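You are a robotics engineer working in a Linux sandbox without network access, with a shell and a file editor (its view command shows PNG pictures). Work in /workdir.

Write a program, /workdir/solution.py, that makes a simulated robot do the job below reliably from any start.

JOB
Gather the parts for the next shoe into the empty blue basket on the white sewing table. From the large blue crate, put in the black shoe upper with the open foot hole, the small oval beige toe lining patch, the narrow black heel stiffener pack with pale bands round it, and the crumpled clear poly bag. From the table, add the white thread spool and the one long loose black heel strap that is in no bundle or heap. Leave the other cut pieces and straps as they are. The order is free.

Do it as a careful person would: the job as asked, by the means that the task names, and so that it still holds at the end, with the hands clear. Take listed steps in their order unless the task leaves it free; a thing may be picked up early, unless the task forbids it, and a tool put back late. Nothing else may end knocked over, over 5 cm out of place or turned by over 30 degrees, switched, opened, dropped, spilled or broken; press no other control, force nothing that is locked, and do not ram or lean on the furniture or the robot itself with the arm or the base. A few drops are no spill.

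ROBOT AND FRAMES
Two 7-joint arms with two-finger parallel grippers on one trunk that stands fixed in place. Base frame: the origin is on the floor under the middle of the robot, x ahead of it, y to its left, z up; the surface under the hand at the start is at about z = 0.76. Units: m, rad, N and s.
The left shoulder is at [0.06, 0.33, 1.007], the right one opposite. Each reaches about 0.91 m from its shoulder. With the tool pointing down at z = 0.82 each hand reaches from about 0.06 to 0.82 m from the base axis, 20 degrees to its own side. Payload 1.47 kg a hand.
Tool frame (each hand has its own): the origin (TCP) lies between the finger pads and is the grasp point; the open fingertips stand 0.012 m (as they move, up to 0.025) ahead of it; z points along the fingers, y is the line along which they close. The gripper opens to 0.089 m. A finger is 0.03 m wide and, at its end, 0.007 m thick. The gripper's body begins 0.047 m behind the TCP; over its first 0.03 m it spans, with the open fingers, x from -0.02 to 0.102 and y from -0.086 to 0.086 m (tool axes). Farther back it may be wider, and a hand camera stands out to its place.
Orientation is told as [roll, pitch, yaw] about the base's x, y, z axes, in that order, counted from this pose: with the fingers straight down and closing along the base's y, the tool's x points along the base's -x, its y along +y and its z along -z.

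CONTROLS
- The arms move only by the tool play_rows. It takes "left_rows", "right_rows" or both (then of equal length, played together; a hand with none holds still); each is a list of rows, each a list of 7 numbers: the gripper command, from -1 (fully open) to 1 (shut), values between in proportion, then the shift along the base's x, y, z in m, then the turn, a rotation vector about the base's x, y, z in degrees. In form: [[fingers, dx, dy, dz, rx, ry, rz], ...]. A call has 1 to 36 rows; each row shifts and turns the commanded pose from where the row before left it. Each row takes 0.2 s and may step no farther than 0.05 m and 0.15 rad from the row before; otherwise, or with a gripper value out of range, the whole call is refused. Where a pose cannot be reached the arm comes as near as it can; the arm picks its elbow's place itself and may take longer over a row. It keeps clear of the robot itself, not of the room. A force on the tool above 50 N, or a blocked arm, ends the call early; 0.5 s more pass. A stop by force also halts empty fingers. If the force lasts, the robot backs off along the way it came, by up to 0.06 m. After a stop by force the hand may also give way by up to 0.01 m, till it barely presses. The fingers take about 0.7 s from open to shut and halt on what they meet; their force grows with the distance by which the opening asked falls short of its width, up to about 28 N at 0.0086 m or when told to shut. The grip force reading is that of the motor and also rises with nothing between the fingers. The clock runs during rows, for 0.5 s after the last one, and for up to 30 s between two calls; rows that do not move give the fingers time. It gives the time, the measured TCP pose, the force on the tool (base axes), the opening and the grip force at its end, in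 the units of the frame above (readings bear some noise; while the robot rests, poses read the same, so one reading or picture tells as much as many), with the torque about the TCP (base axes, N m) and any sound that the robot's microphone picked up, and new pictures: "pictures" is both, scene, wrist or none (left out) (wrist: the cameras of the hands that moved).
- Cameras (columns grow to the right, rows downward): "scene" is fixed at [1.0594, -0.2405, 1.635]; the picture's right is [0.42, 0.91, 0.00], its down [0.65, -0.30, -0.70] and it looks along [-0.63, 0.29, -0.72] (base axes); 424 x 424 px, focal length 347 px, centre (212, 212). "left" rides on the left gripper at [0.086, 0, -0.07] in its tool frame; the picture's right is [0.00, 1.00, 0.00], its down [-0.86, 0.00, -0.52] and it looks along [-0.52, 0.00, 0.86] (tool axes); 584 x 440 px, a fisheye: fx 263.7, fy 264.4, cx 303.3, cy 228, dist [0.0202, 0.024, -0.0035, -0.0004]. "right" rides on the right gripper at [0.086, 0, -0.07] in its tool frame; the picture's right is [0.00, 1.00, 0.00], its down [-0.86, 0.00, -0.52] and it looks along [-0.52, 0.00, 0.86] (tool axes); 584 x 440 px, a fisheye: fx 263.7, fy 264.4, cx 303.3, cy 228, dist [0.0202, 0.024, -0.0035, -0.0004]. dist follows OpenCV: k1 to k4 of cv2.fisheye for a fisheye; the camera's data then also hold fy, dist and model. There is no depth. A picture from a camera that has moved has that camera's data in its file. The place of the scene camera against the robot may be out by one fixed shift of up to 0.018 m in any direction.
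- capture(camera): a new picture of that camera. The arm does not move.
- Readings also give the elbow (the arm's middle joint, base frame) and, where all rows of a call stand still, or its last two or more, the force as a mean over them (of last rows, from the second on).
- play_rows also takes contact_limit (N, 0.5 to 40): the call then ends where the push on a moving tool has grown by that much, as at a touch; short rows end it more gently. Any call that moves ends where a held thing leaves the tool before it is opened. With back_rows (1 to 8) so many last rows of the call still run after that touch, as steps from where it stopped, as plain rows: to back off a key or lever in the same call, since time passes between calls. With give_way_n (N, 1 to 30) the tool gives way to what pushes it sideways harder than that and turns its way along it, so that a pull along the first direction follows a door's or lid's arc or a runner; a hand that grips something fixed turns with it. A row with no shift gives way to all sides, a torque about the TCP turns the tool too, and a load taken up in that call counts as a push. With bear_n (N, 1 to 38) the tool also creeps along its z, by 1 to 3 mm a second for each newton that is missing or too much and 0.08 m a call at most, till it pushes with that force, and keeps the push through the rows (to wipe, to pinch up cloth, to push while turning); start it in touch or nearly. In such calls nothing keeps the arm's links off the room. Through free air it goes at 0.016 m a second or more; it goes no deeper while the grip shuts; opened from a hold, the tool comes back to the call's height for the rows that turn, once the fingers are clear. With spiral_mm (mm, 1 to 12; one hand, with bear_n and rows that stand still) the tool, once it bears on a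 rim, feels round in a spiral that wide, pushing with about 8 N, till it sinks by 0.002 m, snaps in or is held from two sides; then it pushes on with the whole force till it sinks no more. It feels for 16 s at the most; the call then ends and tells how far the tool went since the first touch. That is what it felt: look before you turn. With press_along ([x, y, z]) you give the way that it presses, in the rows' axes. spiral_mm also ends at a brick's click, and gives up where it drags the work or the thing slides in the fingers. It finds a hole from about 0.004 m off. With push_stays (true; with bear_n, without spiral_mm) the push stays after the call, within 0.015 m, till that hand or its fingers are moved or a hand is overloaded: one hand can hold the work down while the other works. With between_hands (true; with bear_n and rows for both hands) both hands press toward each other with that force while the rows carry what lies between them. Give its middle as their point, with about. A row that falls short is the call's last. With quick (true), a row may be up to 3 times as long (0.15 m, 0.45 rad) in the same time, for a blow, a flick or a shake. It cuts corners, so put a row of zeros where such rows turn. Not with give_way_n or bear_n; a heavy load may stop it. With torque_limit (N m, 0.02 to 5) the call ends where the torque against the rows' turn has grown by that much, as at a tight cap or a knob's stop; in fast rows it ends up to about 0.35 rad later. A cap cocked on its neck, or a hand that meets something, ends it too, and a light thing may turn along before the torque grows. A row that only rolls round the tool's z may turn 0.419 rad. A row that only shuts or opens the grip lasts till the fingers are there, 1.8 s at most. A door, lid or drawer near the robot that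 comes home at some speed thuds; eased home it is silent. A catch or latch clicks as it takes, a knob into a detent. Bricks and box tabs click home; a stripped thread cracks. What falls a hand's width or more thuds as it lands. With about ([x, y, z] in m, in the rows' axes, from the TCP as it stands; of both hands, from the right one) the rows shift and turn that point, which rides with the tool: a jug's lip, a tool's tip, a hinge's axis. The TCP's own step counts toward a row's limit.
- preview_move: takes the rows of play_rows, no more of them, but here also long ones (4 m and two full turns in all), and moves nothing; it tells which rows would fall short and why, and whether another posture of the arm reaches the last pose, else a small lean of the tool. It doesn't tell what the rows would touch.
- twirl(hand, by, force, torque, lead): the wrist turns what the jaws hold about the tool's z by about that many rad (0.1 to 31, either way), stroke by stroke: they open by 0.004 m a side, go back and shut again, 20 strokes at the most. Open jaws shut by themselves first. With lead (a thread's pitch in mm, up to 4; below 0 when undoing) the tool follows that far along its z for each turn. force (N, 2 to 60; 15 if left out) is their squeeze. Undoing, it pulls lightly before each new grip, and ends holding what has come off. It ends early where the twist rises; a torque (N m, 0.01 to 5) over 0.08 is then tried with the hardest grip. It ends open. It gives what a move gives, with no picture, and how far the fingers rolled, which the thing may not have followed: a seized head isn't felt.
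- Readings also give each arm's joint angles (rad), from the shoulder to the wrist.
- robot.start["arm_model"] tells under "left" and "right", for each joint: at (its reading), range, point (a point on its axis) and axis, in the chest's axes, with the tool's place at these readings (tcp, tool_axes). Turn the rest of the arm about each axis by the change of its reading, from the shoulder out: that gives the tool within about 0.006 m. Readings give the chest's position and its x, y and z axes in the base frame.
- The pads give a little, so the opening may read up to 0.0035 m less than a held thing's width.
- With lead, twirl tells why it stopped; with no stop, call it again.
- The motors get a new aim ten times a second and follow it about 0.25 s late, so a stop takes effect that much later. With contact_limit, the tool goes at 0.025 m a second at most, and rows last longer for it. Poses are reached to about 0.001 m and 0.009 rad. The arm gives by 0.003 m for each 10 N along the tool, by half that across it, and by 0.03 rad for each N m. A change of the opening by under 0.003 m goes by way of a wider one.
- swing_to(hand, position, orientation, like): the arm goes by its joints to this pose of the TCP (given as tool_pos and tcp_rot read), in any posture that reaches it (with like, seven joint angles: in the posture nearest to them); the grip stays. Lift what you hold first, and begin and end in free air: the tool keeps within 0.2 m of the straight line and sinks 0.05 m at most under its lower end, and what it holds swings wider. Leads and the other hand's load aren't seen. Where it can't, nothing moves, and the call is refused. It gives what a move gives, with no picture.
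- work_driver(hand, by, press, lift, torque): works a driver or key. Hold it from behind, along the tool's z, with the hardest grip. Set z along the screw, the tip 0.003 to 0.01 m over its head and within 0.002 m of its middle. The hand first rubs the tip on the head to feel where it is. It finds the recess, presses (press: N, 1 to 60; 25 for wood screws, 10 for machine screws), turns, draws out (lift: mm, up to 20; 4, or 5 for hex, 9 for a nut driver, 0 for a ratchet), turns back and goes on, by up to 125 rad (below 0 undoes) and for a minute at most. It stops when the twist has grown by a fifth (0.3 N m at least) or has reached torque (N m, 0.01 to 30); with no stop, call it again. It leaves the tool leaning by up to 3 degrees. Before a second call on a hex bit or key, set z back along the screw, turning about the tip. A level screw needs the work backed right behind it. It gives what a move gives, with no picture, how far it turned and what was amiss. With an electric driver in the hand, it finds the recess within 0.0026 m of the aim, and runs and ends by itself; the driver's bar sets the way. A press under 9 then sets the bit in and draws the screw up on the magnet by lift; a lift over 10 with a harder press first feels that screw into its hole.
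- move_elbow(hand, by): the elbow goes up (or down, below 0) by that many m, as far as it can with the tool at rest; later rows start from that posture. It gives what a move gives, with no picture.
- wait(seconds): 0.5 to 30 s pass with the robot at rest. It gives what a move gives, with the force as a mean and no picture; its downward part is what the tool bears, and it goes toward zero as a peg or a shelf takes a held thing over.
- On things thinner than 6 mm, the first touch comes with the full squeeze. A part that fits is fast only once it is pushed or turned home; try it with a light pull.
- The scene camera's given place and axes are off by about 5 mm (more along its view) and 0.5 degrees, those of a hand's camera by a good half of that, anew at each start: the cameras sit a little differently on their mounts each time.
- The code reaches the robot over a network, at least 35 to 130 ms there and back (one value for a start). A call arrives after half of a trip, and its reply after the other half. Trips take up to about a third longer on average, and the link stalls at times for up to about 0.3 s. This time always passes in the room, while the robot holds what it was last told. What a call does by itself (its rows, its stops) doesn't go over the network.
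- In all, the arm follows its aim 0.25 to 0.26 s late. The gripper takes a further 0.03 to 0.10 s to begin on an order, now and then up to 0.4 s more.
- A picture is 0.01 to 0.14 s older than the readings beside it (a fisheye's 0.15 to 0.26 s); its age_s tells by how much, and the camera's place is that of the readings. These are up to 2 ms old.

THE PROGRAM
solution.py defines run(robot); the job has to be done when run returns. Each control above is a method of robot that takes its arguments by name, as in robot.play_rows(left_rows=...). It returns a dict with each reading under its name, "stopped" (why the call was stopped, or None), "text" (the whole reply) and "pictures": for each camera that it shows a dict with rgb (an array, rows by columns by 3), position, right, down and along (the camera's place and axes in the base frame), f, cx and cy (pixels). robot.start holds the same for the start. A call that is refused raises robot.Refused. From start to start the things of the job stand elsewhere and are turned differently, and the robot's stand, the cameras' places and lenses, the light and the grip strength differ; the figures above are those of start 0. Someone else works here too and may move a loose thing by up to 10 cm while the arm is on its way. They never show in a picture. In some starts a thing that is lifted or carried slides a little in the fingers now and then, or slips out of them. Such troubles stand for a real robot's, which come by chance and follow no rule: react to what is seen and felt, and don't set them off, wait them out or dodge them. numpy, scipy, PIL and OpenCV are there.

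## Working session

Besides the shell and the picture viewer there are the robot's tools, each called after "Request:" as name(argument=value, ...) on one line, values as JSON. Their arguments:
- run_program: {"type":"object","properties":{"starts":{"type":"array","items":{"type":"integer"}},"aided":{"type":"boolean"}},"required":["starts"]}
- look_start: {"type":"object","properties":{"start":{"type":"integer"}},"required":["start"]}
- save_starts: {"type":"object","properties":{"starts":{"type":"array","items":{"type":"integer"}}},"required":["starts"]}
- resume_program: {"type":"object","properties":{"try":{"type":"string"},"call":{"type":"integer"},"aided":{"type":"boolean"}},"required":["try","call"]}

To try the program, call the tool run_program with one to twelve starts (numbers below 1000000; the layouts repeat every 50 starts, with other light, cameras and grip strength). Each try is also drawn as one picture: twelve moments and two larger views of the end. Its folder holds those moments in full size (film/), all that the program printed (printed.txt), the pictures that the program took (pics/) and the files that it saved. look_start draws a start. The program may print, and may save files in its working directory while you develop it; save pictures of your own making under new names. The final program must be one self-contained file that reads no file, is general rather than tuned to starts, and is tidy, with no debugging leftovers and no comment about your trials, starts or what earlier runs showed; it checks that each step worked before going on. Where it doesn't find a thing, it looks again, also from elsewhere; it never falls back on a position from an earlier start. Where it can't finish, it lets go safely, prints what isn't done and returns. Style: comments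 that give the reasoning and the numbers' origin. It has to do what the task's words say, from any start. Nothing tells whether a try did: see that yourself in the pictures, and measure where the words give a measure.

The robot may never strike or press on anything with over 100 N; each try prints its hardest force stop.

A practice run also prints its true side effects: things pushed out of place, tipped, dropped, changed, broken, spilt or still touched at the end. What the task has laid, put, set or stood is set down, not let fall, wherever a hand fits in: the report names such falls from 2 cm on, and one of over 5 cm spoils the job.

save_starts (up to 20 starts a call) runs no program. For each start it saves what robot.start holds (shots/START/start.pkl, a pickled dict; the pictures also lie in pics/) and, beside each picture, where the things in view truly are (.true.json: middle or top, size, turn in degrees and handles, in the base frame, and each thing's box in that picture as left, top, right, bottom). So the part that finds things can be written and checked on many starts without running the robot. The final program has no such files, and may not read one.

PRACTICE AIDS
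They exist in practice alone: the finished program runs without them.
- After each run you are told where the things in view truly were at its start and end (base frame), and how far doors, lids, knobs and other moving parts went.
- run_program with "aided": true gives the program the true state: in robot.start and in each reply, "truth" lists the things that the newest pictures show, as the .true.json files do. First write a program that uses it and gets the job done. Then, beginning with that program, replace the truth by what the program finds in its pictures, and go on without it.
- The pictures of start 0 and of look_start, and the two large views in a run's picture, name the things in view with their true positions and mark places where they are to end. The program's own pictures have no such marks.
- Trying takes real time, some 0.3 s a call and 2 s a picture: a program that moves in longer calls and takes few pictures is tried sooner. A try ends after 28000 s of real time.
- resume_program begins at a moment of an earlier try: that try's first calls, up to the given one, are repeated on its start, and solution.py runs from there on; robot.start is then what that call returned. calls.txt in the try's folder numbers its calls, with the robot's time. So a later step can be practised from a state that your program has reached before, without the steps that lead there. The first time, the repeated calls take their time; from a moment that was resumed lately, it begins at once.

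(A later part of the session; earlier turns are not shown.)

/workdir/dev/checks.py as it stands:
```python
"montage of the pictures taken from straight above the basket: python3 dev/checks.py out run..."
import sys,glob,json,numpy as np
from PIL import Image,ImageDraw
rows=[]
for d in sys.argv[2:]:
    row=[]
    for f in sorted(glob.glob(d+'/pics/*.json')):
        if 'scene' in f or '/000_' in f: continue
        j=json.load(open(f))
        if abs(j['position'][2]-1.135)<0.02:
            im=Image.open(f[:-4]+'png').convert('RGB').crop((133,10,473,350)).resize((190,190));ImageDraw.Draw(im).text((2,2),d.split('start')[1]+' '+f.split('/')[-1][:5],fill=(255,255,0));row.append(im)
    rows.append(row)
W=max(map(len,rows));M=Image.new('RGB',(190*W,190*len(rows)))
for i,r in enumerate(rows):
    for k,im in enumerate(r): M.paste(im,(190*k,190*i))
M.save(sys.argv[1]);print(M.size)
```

View /tmp/m.png

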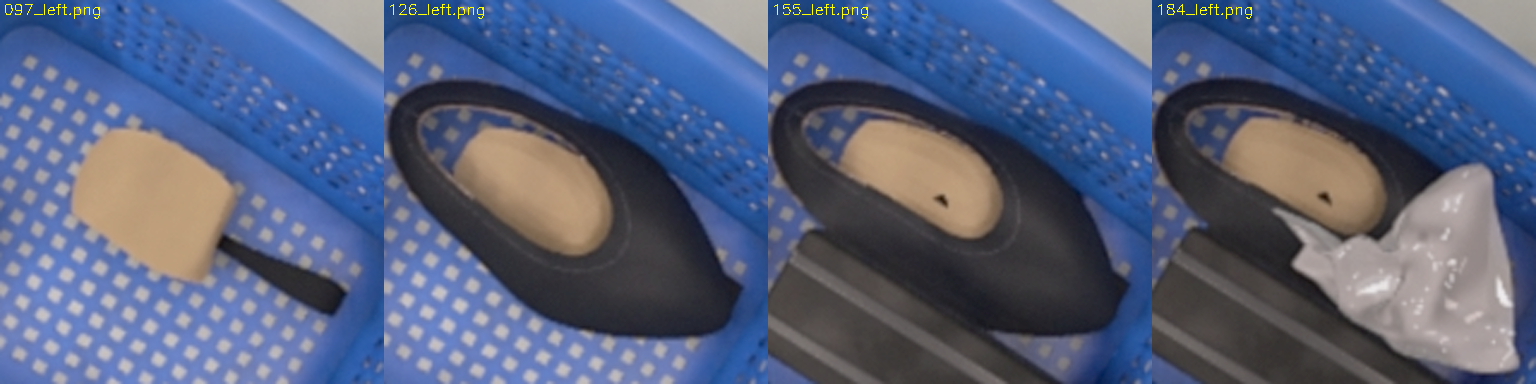

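Request:
run_program(starts=[620,621,622,623,624,625,626,627,628,629])

```text
start 620: the program ran to its end; ended at 313 s after 151 calls; force stops 0; side effects: none; picture: runs/055_start620/film.png
truly, at the start (base frame, m): shoe upper middle [0.536, 0.503, 0.674]; blue basket middle [0.347, -0.023, 0.813], turned 92.0 degrees; toe lining patch middle [0.648, 0.294, 0.719]; black heel stiffener pack middle [0.679, 0.297, 0.689], turned -90.0 degrees; empty poly bag middle [0.78, 0.38, 0.676]; white thread spool middle [0.563, 0.039, 0.789], turned -8.0 degrees; long loose heel strap middle [0.616, 0.046, 0.761]; eye guard middle [0.673, -0.313, 0.988], turned to 0.0 degrees (shut 0.0, open 80.0); pink-lined heel strap middle [0.732, -0.019, 0.778]; pink-lined heel strap middle [0.732, -0.001, 0.773]; pink-lined heel strap middle [0.735, -0.003, 0.776]; pink-lined heel strap middle [0.735, -0.016, 0.773]; banded heel strap middle [0.72, -0.093, 0.773]; pink-lined heel strap middle [0.742, -0.031, 0.778]; banded heel strap middle [0.733, -0.001, 0.767]; banded heel strap middle [0.743, -0.015, 0.776]
truly, at the end (base frame, m): shoe upper middle [0.391, 0.001, 0.777]; blue basket middle [0.347, -0.02, 0.813], turned 92.0 degrees; toe lining patch middle [0.379, -0.031, 0.767]; black heel stiffener pack middle [0.31, 0.024, 0.795], turned -179.0 degrees; empty poly bag middle [0.379, 0.015, 0.799]; white thread spool middle [0.319, -0.116, 0.79], turned 72.0 degrees; long loose heel strap middle [0.395, 0.038, 0.767]; pre-tension knob middle [0.654, -0.377, 1.115], turned to 0.0 degrees (shut -60.0, open 60.0); cut quarter piece middle [0.71, 0.54, 0.662]; cut quarter piece middle [0.715, 0.53, 0.66]; cut quarter piece middle [0.675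, 0.55, 0.661]; red basket middle [0.989, 0.424, 0.829], turned -27.0 degrees; thread tension knob middle [0.651, -0.378, 1.062], turned to 0.0 degrees (shut -60.0, open 60.0); cut quarter piece middle [0.69, 0.59, 0.664]; presser lifter middle [0.633, -0.408, 1.034], turned to -0.0 degrees (shut 0.0, open 60.0); cut quarter piece middle [0.71, 0.6, 0.661]
truly, parts that move: eye guard turns from 0 (shut) to 80 (open) degrees: 0 at the start, 0 to 0 on the way, 0 at the end; thread tension knob turns from -60 (shut) to 60 (open) degrees: 0 at the start, 0 to 0 on the way, 0 at the end; pre-tension knob turns from -60 (shut) to 60 (open) degrees: 0 at the start, 0 to 0 on the way, 0 at the end; presser lifter turns from 0 (shut) to 60 (open) degrees: -0 at the start, -0 to -0 on the way, -0 at the end
All six parts are in the basket.

start 621: the program ran to its end; ended at 326 s after 154 calls; force stops 0; side effects: none; picture: runs/055_start621/film.png
truly, at the start (base frame, m): shoe upper middle [0.586, 0.503, 0.674]; blue basket middle [0.436, -0.234, 0.813], turned -73.0 degrees; toe lining patch middle [0.698, 0.294, 0.719]; black heel stiffener pack middle [0.729, 0.297, 0.689], turned -90.0 degrees; empty poly bag middle [0.83, 0.38, 0.676]; white thread spool middle [0.776, 0.139, 0.786], turned 136.0 degrees; long loose heel strap middle [0.666, 0.046, 0.761]; eye guard middle [0.723, -0.313, 0.988], turned to 0.0 degrees (shut 0.0, open 80.0); thread tension knob middle [0.701, -0.378, 1.062], turned to 0.0 degrees (shut -60.0, open 60.0); pre-tension knob middle [0.704, -0.377, 1.115], turned to 0.0 degrees (shut -60.0, open 60.0); pink-lined heel strap middle [0.782, -0.019, 0.778]; banded heel strap middle [0.77, -0.093, 0.773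]; presser bar middle [0.788, -0.304, 0.994], slid to -0.0 (shut 0.0, open 0.013); pink-lined heel strap middle [0.782, -0.001, 0.773]; pink-lined heel strap middle [0.785, -0.003, 0.776]; presser roller middle [0.772, -0.306, 0.944], turned to 0.0 degrees (shut 0.0, open 360.0)
truly, at the end (base frame, m): shoe upper middle [0.474, -0.202, 0.776]; blue basket middle [0.435, -0.231, 0.813], turned -73.0 degrees; toe lining patch middle [0.483, -0.23, 0.768]; black heel stiffener pack middle [0.388, -0.199, 0.795], turned -165.0 degrees; empty poly bag middle [0.475, -0.174, 0.812]; white thread spool middle [0.431, -0.332, 0.79], turned 75.0 degrees; long loose heel strap middle [0.462, -0.157, 0.768]; cut quarter piece middle [0.76, 0.54, 0.662]; cut quarter piece middle [0.765, 0.53, 0.66]; cut quarter piece middle [0.725, 0.55, 0.661]; cut quarter piece middle [0.74, 0.59, 0.664]; red basket middle [1.039, 0.424, 0.829], turned -27.0 degrees; cut quarter piece middle [0.76, 0.6, 0.661]; black insole board pack middle [0.676, 0.5, 0.617], turned -90.0 degrees; cut quarter piece middle [0.73, 0.62, 0.66]; sole-shaped cloth blank middle [1.025, 0.439, 0.768]
truly, parts that move: eye guard turns from 0 (shut) to 80 (open) degrees: 0 at the start, 0 to 0 on the way, 0 at the end; thread tension knob turns from -60 (shut) to 60 (open) degrees: 0 at the start, 0 to 0 on the way, 0 at the end; pre-tension knob turns from -60 (shut) to 60 (open) degrees: 0 at the start, 0 to 0 on the way, 0 at the end; presser bar slides from 0 (shut) to 13 (open) mm: -0 at the start, -0 to -0 on the way, -0 at the end; presser roller turns from 0 (shut) to 360 (open) degrees: 0 at the start, 0 to 0 on the way, 0 at the end; stitch length dial turns from -60 (shut) to 60 (open) degrees: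 0 at the start, 0 to 0 on the way, 0 at the end; green sew key slides from 0 (shut) to 2 (open) mm: -0 at the start, -0 to -0 on the way, -0 at the end; presser lifter turns from 0 (shut) to 60 (open) degrees: -0 at the start, -0 to -0 on the way, -0 at the end
All six parts are in the basket.

start 622: the program ran to its end; ended at 303 s after 151 calls; force stops 0; side effects: none; picture: runs/055_start622/film.png
truly, at the start (base frame, m): shoe upper middle [0.586, 0.503, 0.674]; blue basket middle [0.401, 0.002, 0.813], turned -2.0 degrees; toe lining patch middle [0.698, 0.294, 0.719]; black heel stiffener pack middle [0.729, 0.297, 0.689], turned -90.0 degrees; empty poly bag middle [0.83, 0.38, 0.676]; white thread spool middle [0.628, 0.03, 0.788], turned 119.0 degrees; long loose heel strap middle [0.666, 0.049, 0.761]
truly, at the end (base frame, m): shoe upper middle [0.408, -0.046, 0.782]; blue basket middle [0.401, 0.002, 0.813], turned -2.0 degrees; toe lining patch middle [0.406, -0.048, 0.771]; black heel stiffener pack middle [0.368, 0.044, 0.794], turned -90.0 degrees; empty poly bag middle [0.342, -0.021, 0.815]; white thread spool middle [0.509, 0.033, 0.79], turned -42.0 degrees; cut quarter piece middle [0.76, 0.54, 0.662]; cut quarter piece middle [0.765, 0.53, 0.66]; cut quarter piece middle [0.725, 0.55, 0.661]; cut quarter piece middle [0.74, 0.59, 0.664]; red basket middle [1.039, 0.424, 0.829], turned -27.0 degrees; cut quarter piece middle [0.76, 0.6, 0.661]; black insole board pack middle [0.676, 0.5, 0.617], turned -90.0 degrees; cut quarter piece middle [0.73, 0.62, 0.66]; pre-tension knob middle [0.704, -0.377, 1.115], turned to 0.0 degrees (shut -60.0, open 60.0); sole-shaped cloth blank middle [1.025, 0.439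, 0.768]
truly, parts that move: pre-tension knob turns from -60 (shut) to 60 (open) degrees: 0 at the start, 0 to 0 on the way, 0 at the end; presser lifter turns from 0 (shut) to 60 (open) degrees: -0 at the start, -0 to -0 on the way, -0 at the end; thread tension knob turns from -60 (shut) to 60 (open) degrees: 0 at the start, 0 to 0 on the way, 0 at the end; stitch length dial turns from -60 (shut) to 60 (open) degrees: 0 at the start, 0 to 0 on the way, 0 at the end; eye guard turns from 0 (shut) to 80 (open) degrees: 0 at the start, 0 to 0 on the way, 0 at the end
All six parts are in the basket.

start 623: the program ran to its end; ended at 385 s after 192 calls; force stops 0; side effects: none; picture: runs/055_start623/film.png
truly, at the start (base frame, m): shoe upper middle [0.536, 0.453, 0.674]; blue basket middle [0.328, -0.139, 0.813], turned -97.0 degrees; toe lining patch middle [0.648, 0.244, 0.719]; black heel stiffener pack middle [0.679, 0.247, 0.689], turned -90.0 degrees; empty poly bag middle [0.78, 0.33, 0.676]; white thread spool middle [0.576, 0.007, 0.788], turned -94.0 degrees; long loose heel strap middle [0.615, -0.005, 0.761]; pre-tension knob middle [0.654, -0.427, 1.115], turned to 0.0 degrees (shut -60.0, open 60.0)
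truly, at the end (base frame, m): shoe upper middle [0.379, -0.125, 0.783]; blue basket middle [0.328, -0.14, 0.813], turned -97.0 degrees; toe lining patch middle [0.366, -0.153, 0.768]; black heel stiffener pack middle [0.298, -0.097, 0.794], turned 173.0 degrees; empty poly bag middle [0.377, -0.112, 0.802]; white thread spool middle [0.283, -0.238, 0.79], turned -15.0 degrees; long loose heel strap middle [0.38, -0.085, 0.767]; cut quarter piece middle [0.71, 0.49, 0.662]; cut quarter piece middle [0.715, 0.48, 0.66]; cut quarter piece middle [0.675, 0.5, 0.661]; pre-tension knob middle [0.654, -0.427, 1.115], turned to 0.0 degrees (shut -60.0, open 60.0); red basket middle [0.988, 0.374, 0.829], turned -27.0 degrees; presser lifter middle [0.633, -0.458, 1.034], turned to -0.0 degrees (shut 0.0, open 60.0); cut quarter piece middle [0.69, 0.54, 0.664]; thread tension knob middle [0.651, -0.428, 1.062], turned to 0.0 degrees (shut -60.0, open 60.0); cut quarter piece middle [0.71, 0.55, 0.661]
truly, parts that move: pre-tension knob turns from -60 (shut) to 60 (open) degrees: 0 at the start, 0 to 0 on the way, 0 at the end; presser lifter turns from 0 (shut) to 60 (open) degrees: -0 at the start, -0 to -0 on the way, -0 at the end; thread tension knob turns from -60 (shut) to 60 (open) degrees: 0 at the start, 0 to 0 on the way, 0 at the end; stitch length dial turns from -60 (shut) to 60 (open) degrees: 0 at the start, 0 to 0 on the way, 0 at the end; green sew key slides from 0 (shut) to 2 (open) mm: -0 at the start, -0 to -0 on the way, -0 at the end; eye guard turns from 0 (shut) to 80 (open) degrees: 0 at the start, 0 to 0 on the way, 0 at the end; counter reset key slides from 0 (shut) to 2 (open) mm: -0 at the start, -0 to -0 on the way, -0 at the end; presser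 roller turns from 0 (shut) to 360 (open) degrees: 0 at the start, 0 to 0 on the way, 0 at the end
white thread spool: stopped in row 3 (left hand): the held thing left the tool; the commanded pose is now the measured one
black heel stiffener pack: stopped in row 1 (left hand): the held thing left the tool; the commanded pose is now the measured one
All six parts are in the basket.

start 624: the program ran to its end; ended at 325 s after 156 calls; force stops 0; side effects: none; picture: runs/055_start624/film.png
truly, at the start (base frame, m): shoe upper middle [0.536, 0.503, 0.674]; blue basket middle [0.39, -0.155, 0.813], turned -168.0 degrees; toe lining patch middle [0.648, 0.294, 0.719]; black heel stiffener pack middle [0.679, 0.297, 0.689], turned -90.0 degrees; empty poly bag middle [0.78, 0.38, 0.676]; white thread spool middle [0.536, 0.129, 0.786], turned 128.0 degrees; long loose heel strap middle [0.616, 0.046, 0.761]; eye guard middle [0.673, -0.313, 0.988], turned to 0.0 degrees (shut 0.0, open 80.0); pink-lined heel strap middle [0.732, -0.019, 0.778]; pink-lined heel strap middle [0.732, -0.001, 0.773]; pink-lined heel strap middle [0.735, -0.003, 0.776]; pink-lined heel strap middle [0.735, -0.016, 0.773]; needle bar middle [0.722, -0.312, 1.016], slid to 0.0 (shut 0.0, open 0.032); pink-lined heel strap middle [0.742, -0.031, 0.778]; banded heel strap middle [0.733, -0.001, 0.767]; banded heel strap middle [0.72, -0.093, 0.773]
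truly, at the end (base frame, m): shoe upper middle [0.415, -0.196, 0.777]; blue basket middle [0.39, -0.155, 0.813], turned -168.0 degrees; toe lining patch middle [0.399, -0.183, 0.768]; black heel stiffener pack middle [0.348, -0.127, 0.795], turned -78.0 degrees; empty poly bag middle [0.346, -0.203, 0.799]; white thread spool middle [0.488, -0.104, 0.79], turned 8.0 degrees; long loose heel strap middle [0.385, -0.241, 0.767]; stitch length dial middle [0.66, -0.52, 1.112], turned to 0.0 degrees (shut -60.0, open 60.0); pre-tension knob middle [0.654, -0.377, 1.115], turned to 0.0 degrees (shut -60.0, open 60.0); cut quarter piece middle [0.71, 0.54, 0.662]; cut quarter piece middle [0.715, 0.53, 0.66]; cut quarter piece middle [0.675, 0.55, 0.661]; presser lifter middle [0.633, -0.408, 1.034], turned to -0.0 degrees (shut 0.0, open 60.0); red basket middle [0.988, 0.424, 0.829], turned -27.0 degrees; thread tension knob middle [0.651, -0.378, 1.062], turned to 0.0 degrees (shut -60.0, open 60.0); cut quarter piece middle [0.69, 0.59, 0.664]
truly, parts that move: eye guard turns from 0 (shut) to 80 (open) degrees: 0 at the start, 0 to 0 on the way, 0 at the end; needle bar slides from 0 (shut) to 32 (open) mm: 0 at the start, 0 to 0 on the way, 0 at the end; thread tension knob turns from -60 (shut) to 60 (open) degrees: 0 at the start, 0 to 0 on the way, 0 at the end; pre-tension knob turns from -60 (shut) to 60 (open) degrees: 0 at the start, 0 to 0 on the way, 0 at the end; presser lifter turns from 0 (shut) to 60 (open) degrees: -0 at the start, -0 to -0 on the way, -0 at the end; speed dial turns from -60 (shut) to 60 (open) degrees: -60 at the start, -60 to -60 on the way, -60 at the end; presser roller turns from 0 (shut) to 360 (open) degrees: 0 at the start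, 0 to 0 on the way, 0 at the end; presser bar slides from 0 (shut) to 13 (open) mm: -0 at the start, -0 to -0 on the way, -0 at the end
All six parts are in the basket.

start 625: the program ran to its end; ended at 326 s after 159 calls; force stops 0; side effects: none; picture: runs/055_start625/film.png
truly, at the start (base frame, m): shoe upper middle [0.536, 0.453, 0.674]; blue basket middle [0.37, -0.32, 0.813], turned 151.0 degrees; toe lining patch middle [0.648, 0.244, 0.719]; black heel stiffener pack middle [0.679, 0.247, 0.689], turned -90.0 degrees; empty poly bag middle [0.78, 0.33, 0.676]; white thread spool middle [0.575, 0.065, 0.786], turned -79.0 degrees; long loose heel strap middle [0.616, -0.004, 0.761]; eye guard middle [0.673, -0.363, 0.988], turned to 0.0 degrees (shut 0.0, open 80.0); needle bar middle [0.722, -0.362, 1.016], slid to 0.0 (shut 0.0, open 0.032); presser bar middle [0.738, -0.354, 0.994], slid to -0.0 (shut 0.0, open 0.013); pink-lined heel strap middle [0.732, -0.069, 0.778]; thread tension knob middle [0.651, -0.428, 1.062], turned to 0.0 degrees (shut -60.0, open 60.0); presser roller middle [0.722, -0.356, 0.944], turned to 0.0 degrees (shut 0.0, open 360.0); pre-tension knob middle [0.654, -0.427, 1.115], turned to 0.0 degrees (shut -60.0, open 60.0); banded heel strap middle [0.72, -0.143, 0.773]; pink-lined heel strap middle [0.732, -0.051, 0.773]
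truly, at the end (base frame, m): shoe upper middle [0.372, -0.357, 0.776]; blue basket middle [0.37, -0.32, 0.813], turned 151.0 degrees; toe lining patch middle [0.383, -0.32, 0.765]; black heel stiffener pack middle [0.351, -0.262, 0.795], turned -116.0 degrees; empty poly bag middle [0.34, -0.336, 0.802]; white thread spool middle [0.477, -0.342, 0.79], turned 42.0 degrees; cut quarter piece middle [0.71, 0.49, 0.662]; cut quarter piece middle [0.715, 0.48, 0.66]; cut quarter piece middle [0.675, 0.5, 0.661]; red basket middle [0.988, 0.374, 0.829], turned -27.0 degrees; cut quarter piece middle [0.69, 0.54, 0.664]; cut quarter piece middle [0.71, 0.55, 0.661]; black insole board pack middle [0.626, 0.45, 0.617], turned -90.0 degrees; cut quarter piece middle [0.68, 0.57, 0.66]; sole-shaped cloth blank middle [0.975, 0.389, 0.768]; strap snippet middle [0.805, 0.07, 0.761]
truly, parts that move: eye guard turns from 0 (shut) to 80 (open) degrees: 0 at the start, 0 to 0 on the way, 0 at the end; needle bar slides from 0 (shut) to 32 (open) mm: 0 at the start, 0 to 0 on the way, 0 at the end; presser bar slides from 0 (shut) to 13 (open) mm: -0 at the start, -0 to -0 on the way, -0 at the end; thread tension knob turns from -60 (shut) to 60 (open) degrees: 0 at the start, 0 to 0 on the way, 0 at the end; presser roller turns from 0 (shut) to 360 (open) degrees: 0 at the start, 0 to 0 on the way, 0 at the end; pre-tension knob turns from -60 (shut) to 60 (open) degrees: 0 at the start, 0 to 0 on the way, 0 at the end; presser lifter turns from 0 (shut) to 60 (open) degrees: -0 at the start, -0 to -0 on the way, -0 at the end; stitch length dial turns from -60 (shut) to 60 (open) degrees: 0 at the start, 0 to 0 on the way, 0 at the end
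All six parts are in the basket.

start 626: the program ran to its end; ended at 316 s after 156 calls; force stops 0; side effects: none; picture: runs/055_start626/film.png
truly, at the start (base frame, m): shoe upper middle [0.536, 0.453, 0.674]; blue basket middle [0.353, -0.16, 0.813], turned 177.0 degrees; toe lining patch middle [0.648, 0.244, 0.719]; black heel stiffener pack middle [0.679, 0.247, 0.689], turned -90.0 degrees; empty poly bag middle [0.78, 0.33, 0.676]; white thread spool middle [0.594, 0.039, 0.786], turned -148.0 degrees; long loose heel strap middle [0.616, -0.004, 0.761]; eye guard middle [0.673, -0.363, 0.988], turned to 0.0 degrees (shut 0.0, open 80.0); pre-tension knob middle [0.654, -0.427, 1.115], turned to 0.0 degrees (shut -60.0, open 60.0)
truly, at the end (base frame, m): shoe upper middle [0.356, -0.213, 0.783]; blue basket middle [0.353, -0.16, 0.813], turned 177.0 degrees; toe lining patch middle [0.36, -0.214, 0.77]; black heel stiffener pack middle [0.32, -0.119, 0.794], turned -93.0 degrees; empty poly bag middle [0.304, -0.183, 0.813]; white thread spool middle [0.462, -0.133, 0.79], turned 132.0 degrees; long loose heel strap middle [0.282, -0.212, 0.768]; pre-tension knob middle [0.654, -0.427, 1.115], turned to 0.0 degrees (shut -60.0, open 60.0); cut quarter piece middle [0.71, 0.49, 0.662]; cut quarter piece middle [0.715, 0.48, 0.66]; cut quarter piece middle [0.675, 0.5, 0.661]; presser lifter middle [0.633, -0.458, 1.034], turned to -0.0 degrees (shut 0.0, open 60.0); red basket middle [0.988, 0.374, 0.829], turned -27.0 degrees; thread tension knob middle [0.651, -0.428, 1.062], turned to 0.0 degrees (shut -60.0, open 60.0); cut quarter piece middle [0.69, 0.54, 0.664]; cut quarter piece middle [0.71, 0.55, 0.661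]
truly, parts that move: eye guard turns from 0 (shut) to 80 (open) degrees: 0 at the start, 0 to 0 on the way, 0 at the end; pre-tension knob turns from -60 (shut) to 60 (open) degrees: 0 at the start, 0 to 0 on the way, 0 at the end; presser lifter turns from 0 (shut) to 60 (open) degrees: -0 at the start, -0 to -0 on the way, -0 at the end; stitch length dial turns from -60 (shut) to 60 (open) degrees: 0 at the start, 0 to 0 on the way, 0 at the end; thread tension knob turns from -60 (shut) to 60 (open) degrees: 0 at the start, 0 to 0 on the way, 0 at the end; green sew key slides from 0 (shut) to 2 (open) mm: -0 at the start, -0 to -0 on the way, -0 at the end; counter reset key slides from 0 (shut) to 2 (open) mm: -0 at the start, -0 to -0 on the way, -0 at the end; speed dial turns from -60 (shut) to 60 (open) degrees: -60 at the start, -60 to -60 on the way, -60 at the end
All six parts are in the basket.

start 627: the program ran to its end; ended at 321 s after 152 calls; force stops 0; side effects: none; picture: runs/055_start627/film.png
truly, at the start (base frame, m): shoe upper middle [0.536, 0.403, 0.674]; blue basket middle [0.349, -0.159, 0.813], turned -92.0 degrees; toe lining patch middle [0.648, 0.194, 0.719]; black heel stiffener pack middle [0.679, 0.197, 0.689], turned -90.0 degrees; empty poly bag middle [0.78, 0.28, 0.676]; white thread spool middle [0.705, -0.006, 0.786], turned -105.0 degrees; long loose heel strap middle [0.616, -0.054, 0.761]
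truly, at the end (base frame, m): shoe upper middle [0.391, -0.14, 0.781]; blue basket middle [0.349, -0.159, 0.813], turned -92.0 degrees; toe lining patch middle [0.383, -0.17, 0.768]; black heel stiffener pack middle [0.308, -0.122, 0.794], turned 175.0 degrees; empty poly bag middle [0.377, -0.131, 0.808]; white thread spool middle [0.304, -0.264, 0.79], turned -145.0 degrees; pre-tension knob middle [0.654, -0.477, 1.115], turned to 0.0 degrees (shut -60.0, open 60.0); cut quarter piece middle [0.71, 0.44, 0.662]; cut quarter piece middle [0.715, 0.43, 0.66]; cut quarter piece middle [0.675, 0.45, 0.661]; presser lifter middle [0.633, -0.508, 1.034], turned to -0.0 degrees (shut 0.0, open 60.0); thread tension knob middle [0.651, -0.478, 1.062], turned to 0.0 degrees (shut -60.0, open 60.0); red basket middle [0.988, 0.324, 0.829], turned -27.0 degrees; cut quarter piece middle [0.69, 0.49, 0.664]; cut quarter piece middle [0.71, 0.5, 0.661]; black insole board pack middle [0.626, 0.4, 0.617], turned -90.0 degrees
truly, parts that move: pre-tension knob turns from -60 (shut) to 60 (open) degrees: 0 at the start, 0 to 0 on the way, 0 at the end; presser lifter turns from 0 (shut) to 60 (open) degrees: -0 at the start, -0 to -0 on the way, -0 at the end; thread tension knob turns from -60 (shut) to 60 (open) degrees: 0 at the start, 0 to 0 on the way, 0 at the end; stitch length dial turns from -60 (shut) to 60 (open) degrees: 0 at the start, 0 to 0 on the way, 0 at the end; eye guard turns from 0 (shut) to 80 (open) degrees: 0 at the start, 0 to 0 on the way, 0 at the end; green sew key slides from 0 (shut) to 2 (open) mm: -0 at the start, -0 to -0 on the way, -0 at the end; presser roller turns from 0 (shut) to 360 (open) degrees: 0 at the start, 0 to 0 on the way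, 0 at the end
All six parts are in the basket.

start 628: the program ran to its end; ended at 322 s after 156 calls; force stops 0; side effects: none; picture: runs/055_start628/film.png
truly, at the start (base frame, m): shoe upper middle [0.536, 0.454, 0.674]; blue basket middle [0.359, -0.213, 0.813], turned -176.0 degrees; toe lining patch middle [0.648, 0.244, 0.719]; black heel stiffener pack middle [0.679, 0.247, 0.689], turned -90.0 degrees; empty poly bag middle [0.78, 0.33, 0.676]; white thread spool middle [0.588, -0.038, 0.786], turned 90.0 degrees; long loose heel strap middle [0.616, -0.004, 0.761]; pre-tension knob middle [0.654, -0.427, 1.115], turned to 0.0 degrees (shut -60.0, open 60.0); eye guard middle [0.674, -0.362, 0.988], turned to 0.0 degrees (shut 0.0, open 80.0); thread tension knob middle [0.651, -0.428, 1.062], turned to 0.0 degrees (shut -60.0, open 60.0)
truly, at the end (base frame, m): shoe upper middle [0.375, -0.26, 0.777]; blue basket middle [0.359, -0.214, 0.813], turned -176.0 degrees; toe lining patch middle [0.365, -0.256, 0.769]; black heel stiffener pack middle [0.322, -0.181, 0.795], turned -87.0 degrees; empty poly bag middle [0.326, -0.249, 0.811]; white thread spool middle [0.464, -0.174, 0.79], turned -70.0 degrees; long loose heel strap middle [0.301, -0.26, 0.767]; cut quarter piece middle [0.71, 0.49, 0.662]; cut quarter piece middle [0.715, 0.48, 0.66]; cut quarter piece middle [0.675, 0.5, 0.661]; red basket middle [0.988, 0.374, 0.829], turned -27.0 degrees; cut quarter piece middle [0.69, 0.54, 0.664]; stitch length dial middle [0.66, -0.57, 1.112], turned to 0.0 degrees (shut -60.0, open 60.0); cut quarter piece middle [0.71, 0.55, 0.661]; black insole board pack middle [0.626, 0.45, 0.617], turned -90.0 degrees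; pre-tension knob middle [0.654, -0.427, 1.115], turned to 0.0 degrees (shut -60.0, open 60.0)
truly, parts that move: pre-tension knob turns from -60 (shut) to 60 (open) degrees: 0 at the start, 0 to 0 on the way, 0 at the end; eye guard turns from 0 (shut) to 80 (open) degrees: 0 at the start, 0 to 0 on the way, 0 at the end; thread tension knob turns from -60 (shut) to 60 (open) degrees: 0 at the start, 0 to 0 on the way, 0 at the end; stitch length dial turns from -60 (shut) to 60 (open) degrees: 0 at the start, 0 to 0 on the way, 0 at the end; presser lifter turns from 0 (shut) to 60 (open) degrees: -0 at the start, -0 to -0 on the way, -0 at the end; green sew key slides from 0 (shut) to 2 (open) mm: -0 at the start, -0 to -0 on the way, -0 at the end; counter reset key slides from 0 (shut) to 2 (open) mm: -0 at the start, -0 to -0 on the way, -0 at the end; yellow lamp key slides from 0 (shut) to 2 (open) mm: -0 at the start, -0 to -0 on the way, -0 at the end
All six parts are in the basket.

start 629: the program ran to its end; ended at 335 s after 156 calls; force stops 0; side effects: none; picture: runs/055_start629/film.png
truly, at the start (base frame, m): shoe upper middle [0.536, 0.554, 0.674]; blue basket middle [0.421, -0.175, 0.813], turned -180.0 degrees; toe lining patch middle [0.648, 0.344, 0.719]; black heel stiffener pack middle [0.679, 0.347, 0.689], turned -90.0 degrees; empty poly bag middle [0.78, 0.43, 0.676]; white thread spool middle [0.576, 0.107, 0.788], turned 172.0 degrees; long loose heel strap middle [0.616, 0.096, 0.761]; eye guard middle [0.673, -0.262, 0.988], turned to 0.0 degrees (shut 0.0, open 80.0); thread tension knob middle [0.651, -0.328, 1.062], turned to 0.0 degrees (shut -60.0, open 60.0); needle bar middle [0.722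, -0.262, 1.016], slid to 0.0 (shut 0.0, open 0.032)
truly, at the end (base frame, m): shoe upper middle [0.434, -0.221, 0.777]; blue basket middle [0.421, -0.175, 0.813], turned 180.0 degrees; toe lining patch middle [0.427, -0.214, 0.769]; black heel stiffener pack middle [0.386, -0.137, 0.795], turned -90.0 degrees; empty poly bag middle [0.373, -0.206, 0.804]; white thread spool middle [0.522, -0.143, 0.79], turned 52.0 degrees; stitch length dial middle [0.66, -0.47, 1.112], turned to 0.0 degrees (shut -60.0, open 60.0); cut quarter piece middle [0.71, 0.59, 0.662]; cut quarter piece middle [0.715, 0.58, 0.66]; cut quarter piece middle [0.675, 0.6, 0.661]; green sew key middle [0.639, -0.551, 1.032], slid to -0.0 (shut 0.0, open 0.002); counter reset key middle [0.639, -0.583, 1.032], slid to -0.0 (shut 0.0, open 0.002); red basket middle [0.988, 0.474, 0.829], turned -27.0 degrees; cut quarter piece middle [0.69, 0.64, 0.664]; pre-tension knob middle [0.654, -0.327, 1.115], turned to 0.0 degrees (shut -60.0, open 60.0); yellow lamp key middle [0.639, -0.616, 1.032], slid to -0.0 (shut 0.0, open 0.002)
truly, parts that move: eye guard turns from 0 (shut) to 80 (open) degrees: 0 at the start, 0 to 0 on the way, 0 at the end; thread tension knob turns from -60 (shut) to 60 (open) degrees: 0 at the start, 0 to 0 on the way, 0 at the end; needle bar slides from 0 (shut) to 32 (open) mm: 0 at the start, 0 to 0 on the way, 0 at the end; presser lifter turns from 0 (shut) to 60 (open) degrees: -0 at the start, -0 to -0 on the way, -0 at the end; stitch length dial turns from -60 (shut) to 60 (open) degrees: 0 at the start, 0 to 0 on the way, 0 at the end; green sew key slides from 0 (shut) to 2 (open) mm: -0 at the start, -0 to -0 on the way, -0 at the end; counter reset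 key slides from 0 (shut) to 2 (open) mm: -0 at the start, -0 to -0 on the way, -0 at the end; yellow lamp key slides from 0 (shut) to 2 (open) mm: -0 at the start, -0 to -0 on the way, -0 at the end
All six parts are in the basket.
```

```bash
cd /workdir && md5sum solution.py dev/solution_053.py.txt && wc -l solution.py && ls runs | tail -15 && python3 dev/checks.py /tmp/m.png runs/055_start62*
```

```text
9741f12c909ca7993fbf40be137d4db7  solution.py
9741f12c909ca7993fbf40be137d4db7  dev/solution_053.py.txt
1341 solution.py
054_start615
054_start616
054_start617
054_start618
054_start619
055_start620
055_start621
055_start622
055_start623
055_start624
055_start625
055_start626
055_start627
055_start628
055_start629
(1710, 1900)
```

View /tmp/m.png

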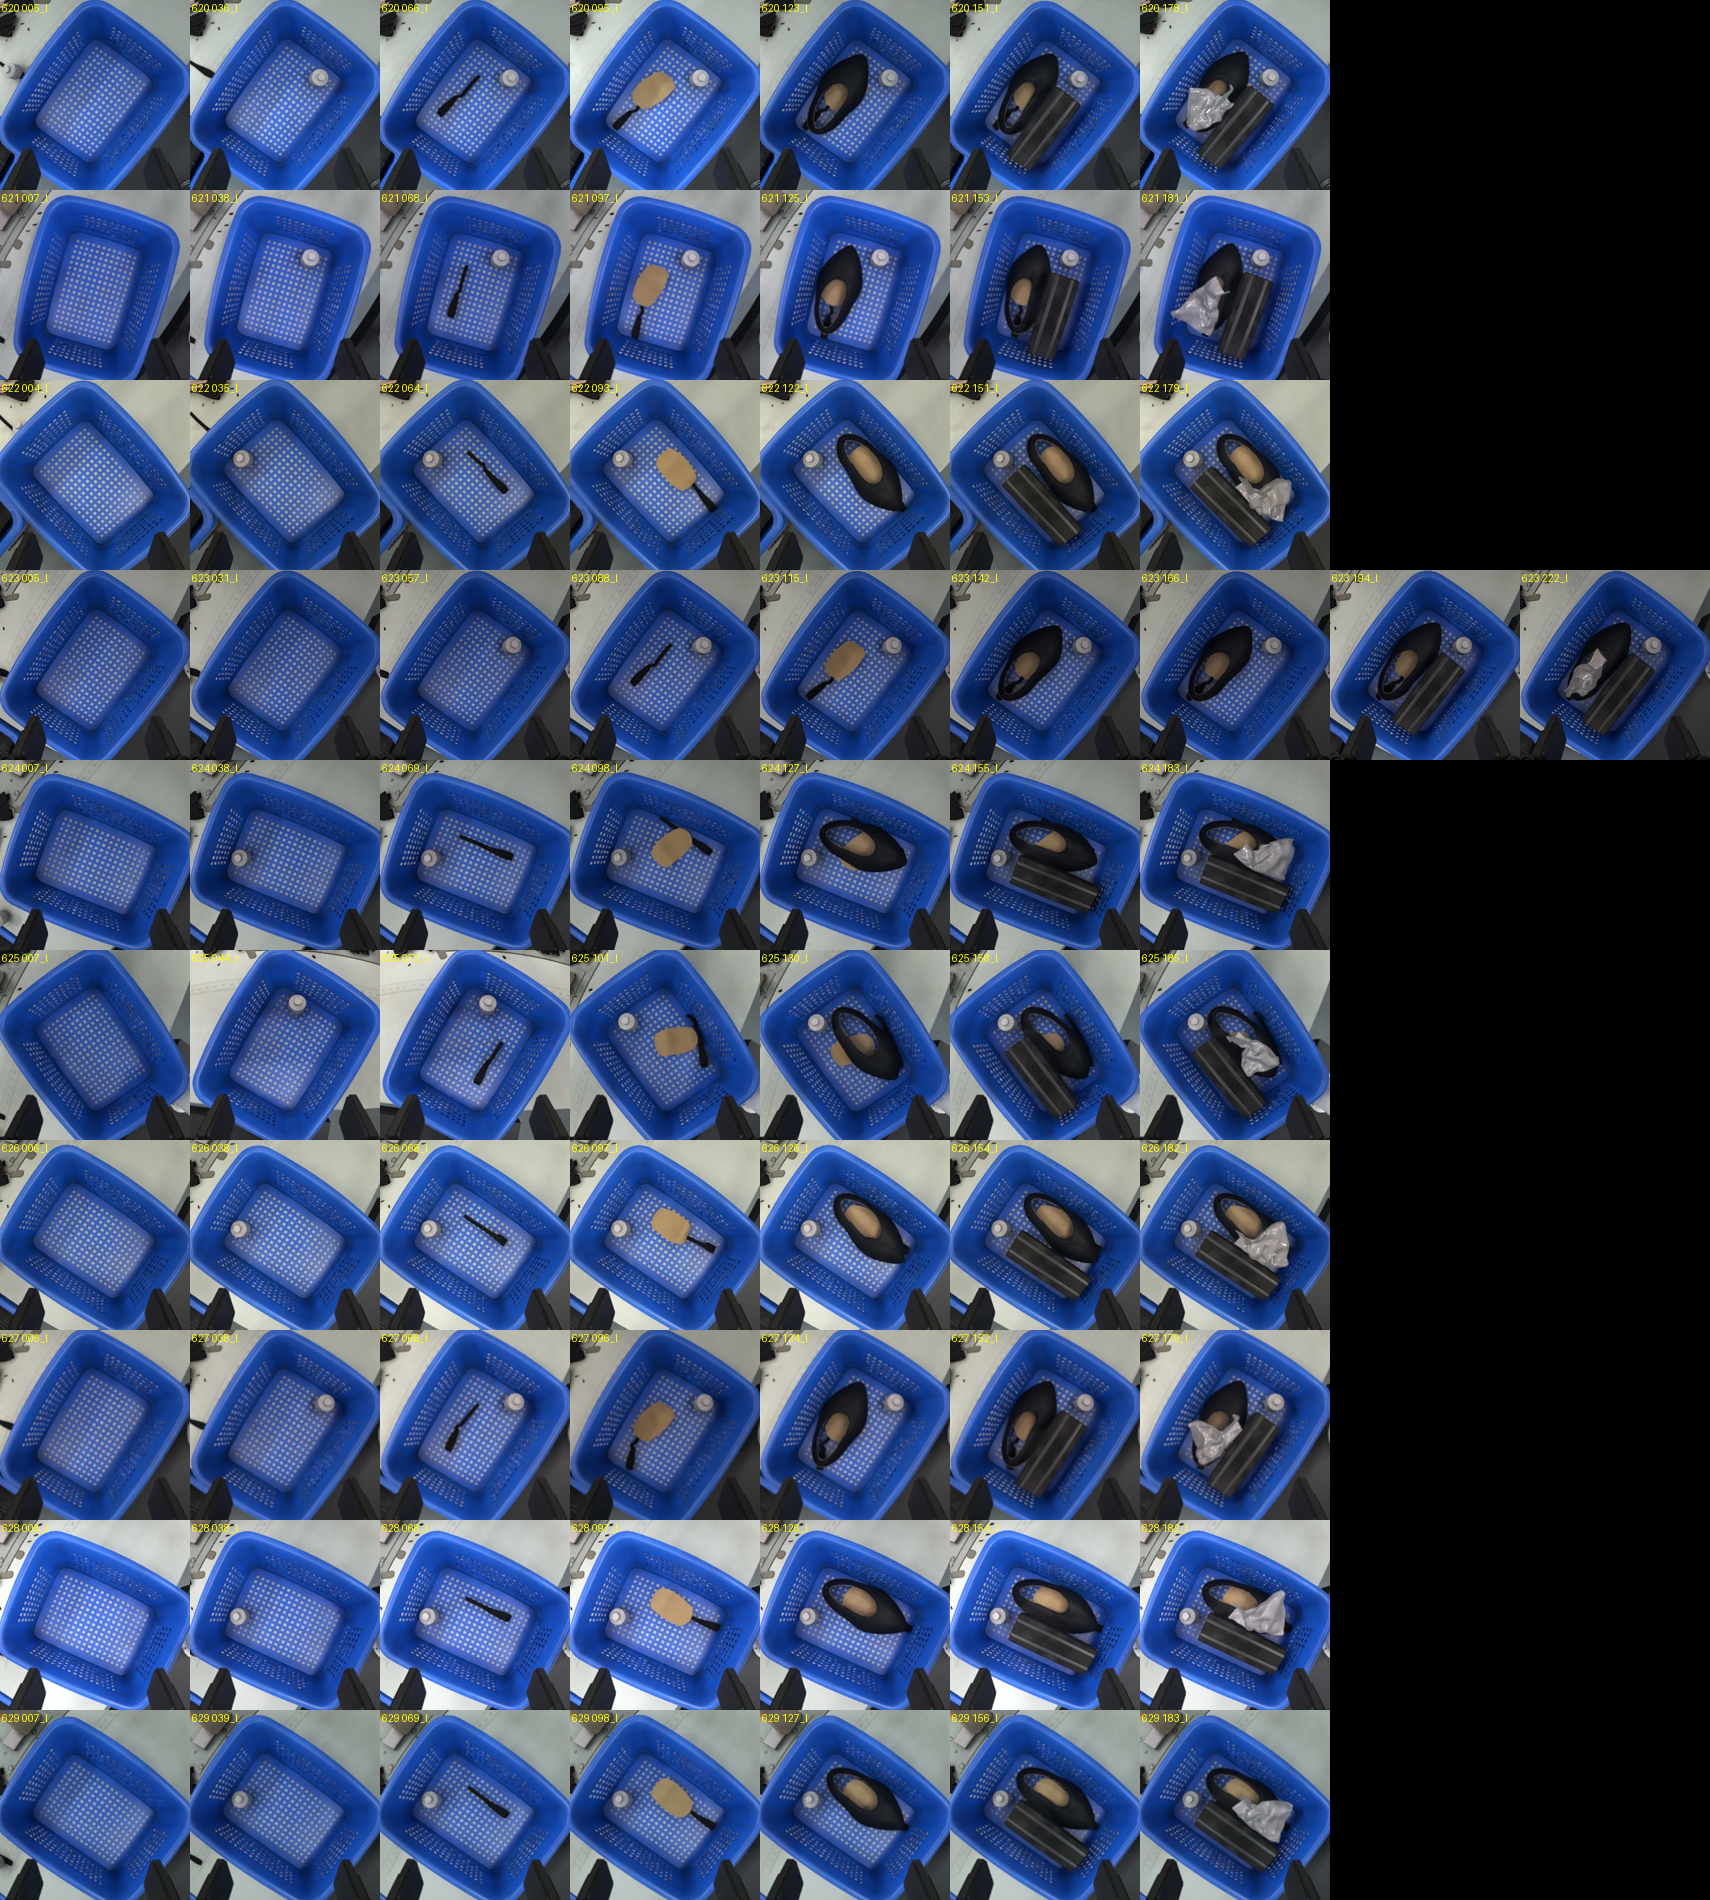

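```bash
cd /workdir && cat dev/checks.py && for d in runs/055_start62*; do echo "== $d"; tail -n 4 $d/printed.txt; done
```

```text
"montage of the pictures taken from straight above the basket: python3 dev/checks.py out run..."
import sys,glob,json,numpy as np
from PIL import Image,ImageDraw
rows=[]
for d in sys.argv[2:]:
    row=[]
    for f in sorted(glob.glob(d+'/pics/*.json')):
        if 'scene' in f or '/000_' in f: continue
        j=json.load(open(f))
        if abs(j['position'][2]-1.135)<0.02:
            im=Image.open(f[:-4]+'png').convert('RGB').crop((133,10,473,350)).resize((190,190));ImageDraw.Draw(im).text((2,2),d.split('start')[1]+' '+f.split('/')[-1][:5],fill=(255,255,0));row.append(im)
    rows.append(row)
W=max(map(len,rows));M=Image.new('RGB',(190*W,190*len(rows)))
for i,r in enumerate(rows):
    for k,im in enumerate(r): M.paste(im,(190*k,190*i))
M.save(sys.argv[1]);print(M.size)
== runs/055_start620
All six parts are in the basket.
== runs/055_start621
All six parts are in the basket.
== runs/055_start622
All six parts are in the basket.
== runs/055_start623
white thread spool: stopped in row 3 (left hand): the held thing left the tool; the commanded pose is now the measured one
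black heel stiffener pack: stopped in row 1 (left hand): the held thing left the tool; the commanded pose is now the measured one
All six parts are in the basket.
== runs/055_start624
All six parts are in the basket.
== runs/055_start625
All six parts are in the basket.
== runs/055_start626
All six parts are in the basket.
== runs/055_start627
All six parts are in the basket.
== runs/055_start628
All six parts are in the basket.
== runs/055_start629
All six parts are in the basket.
```

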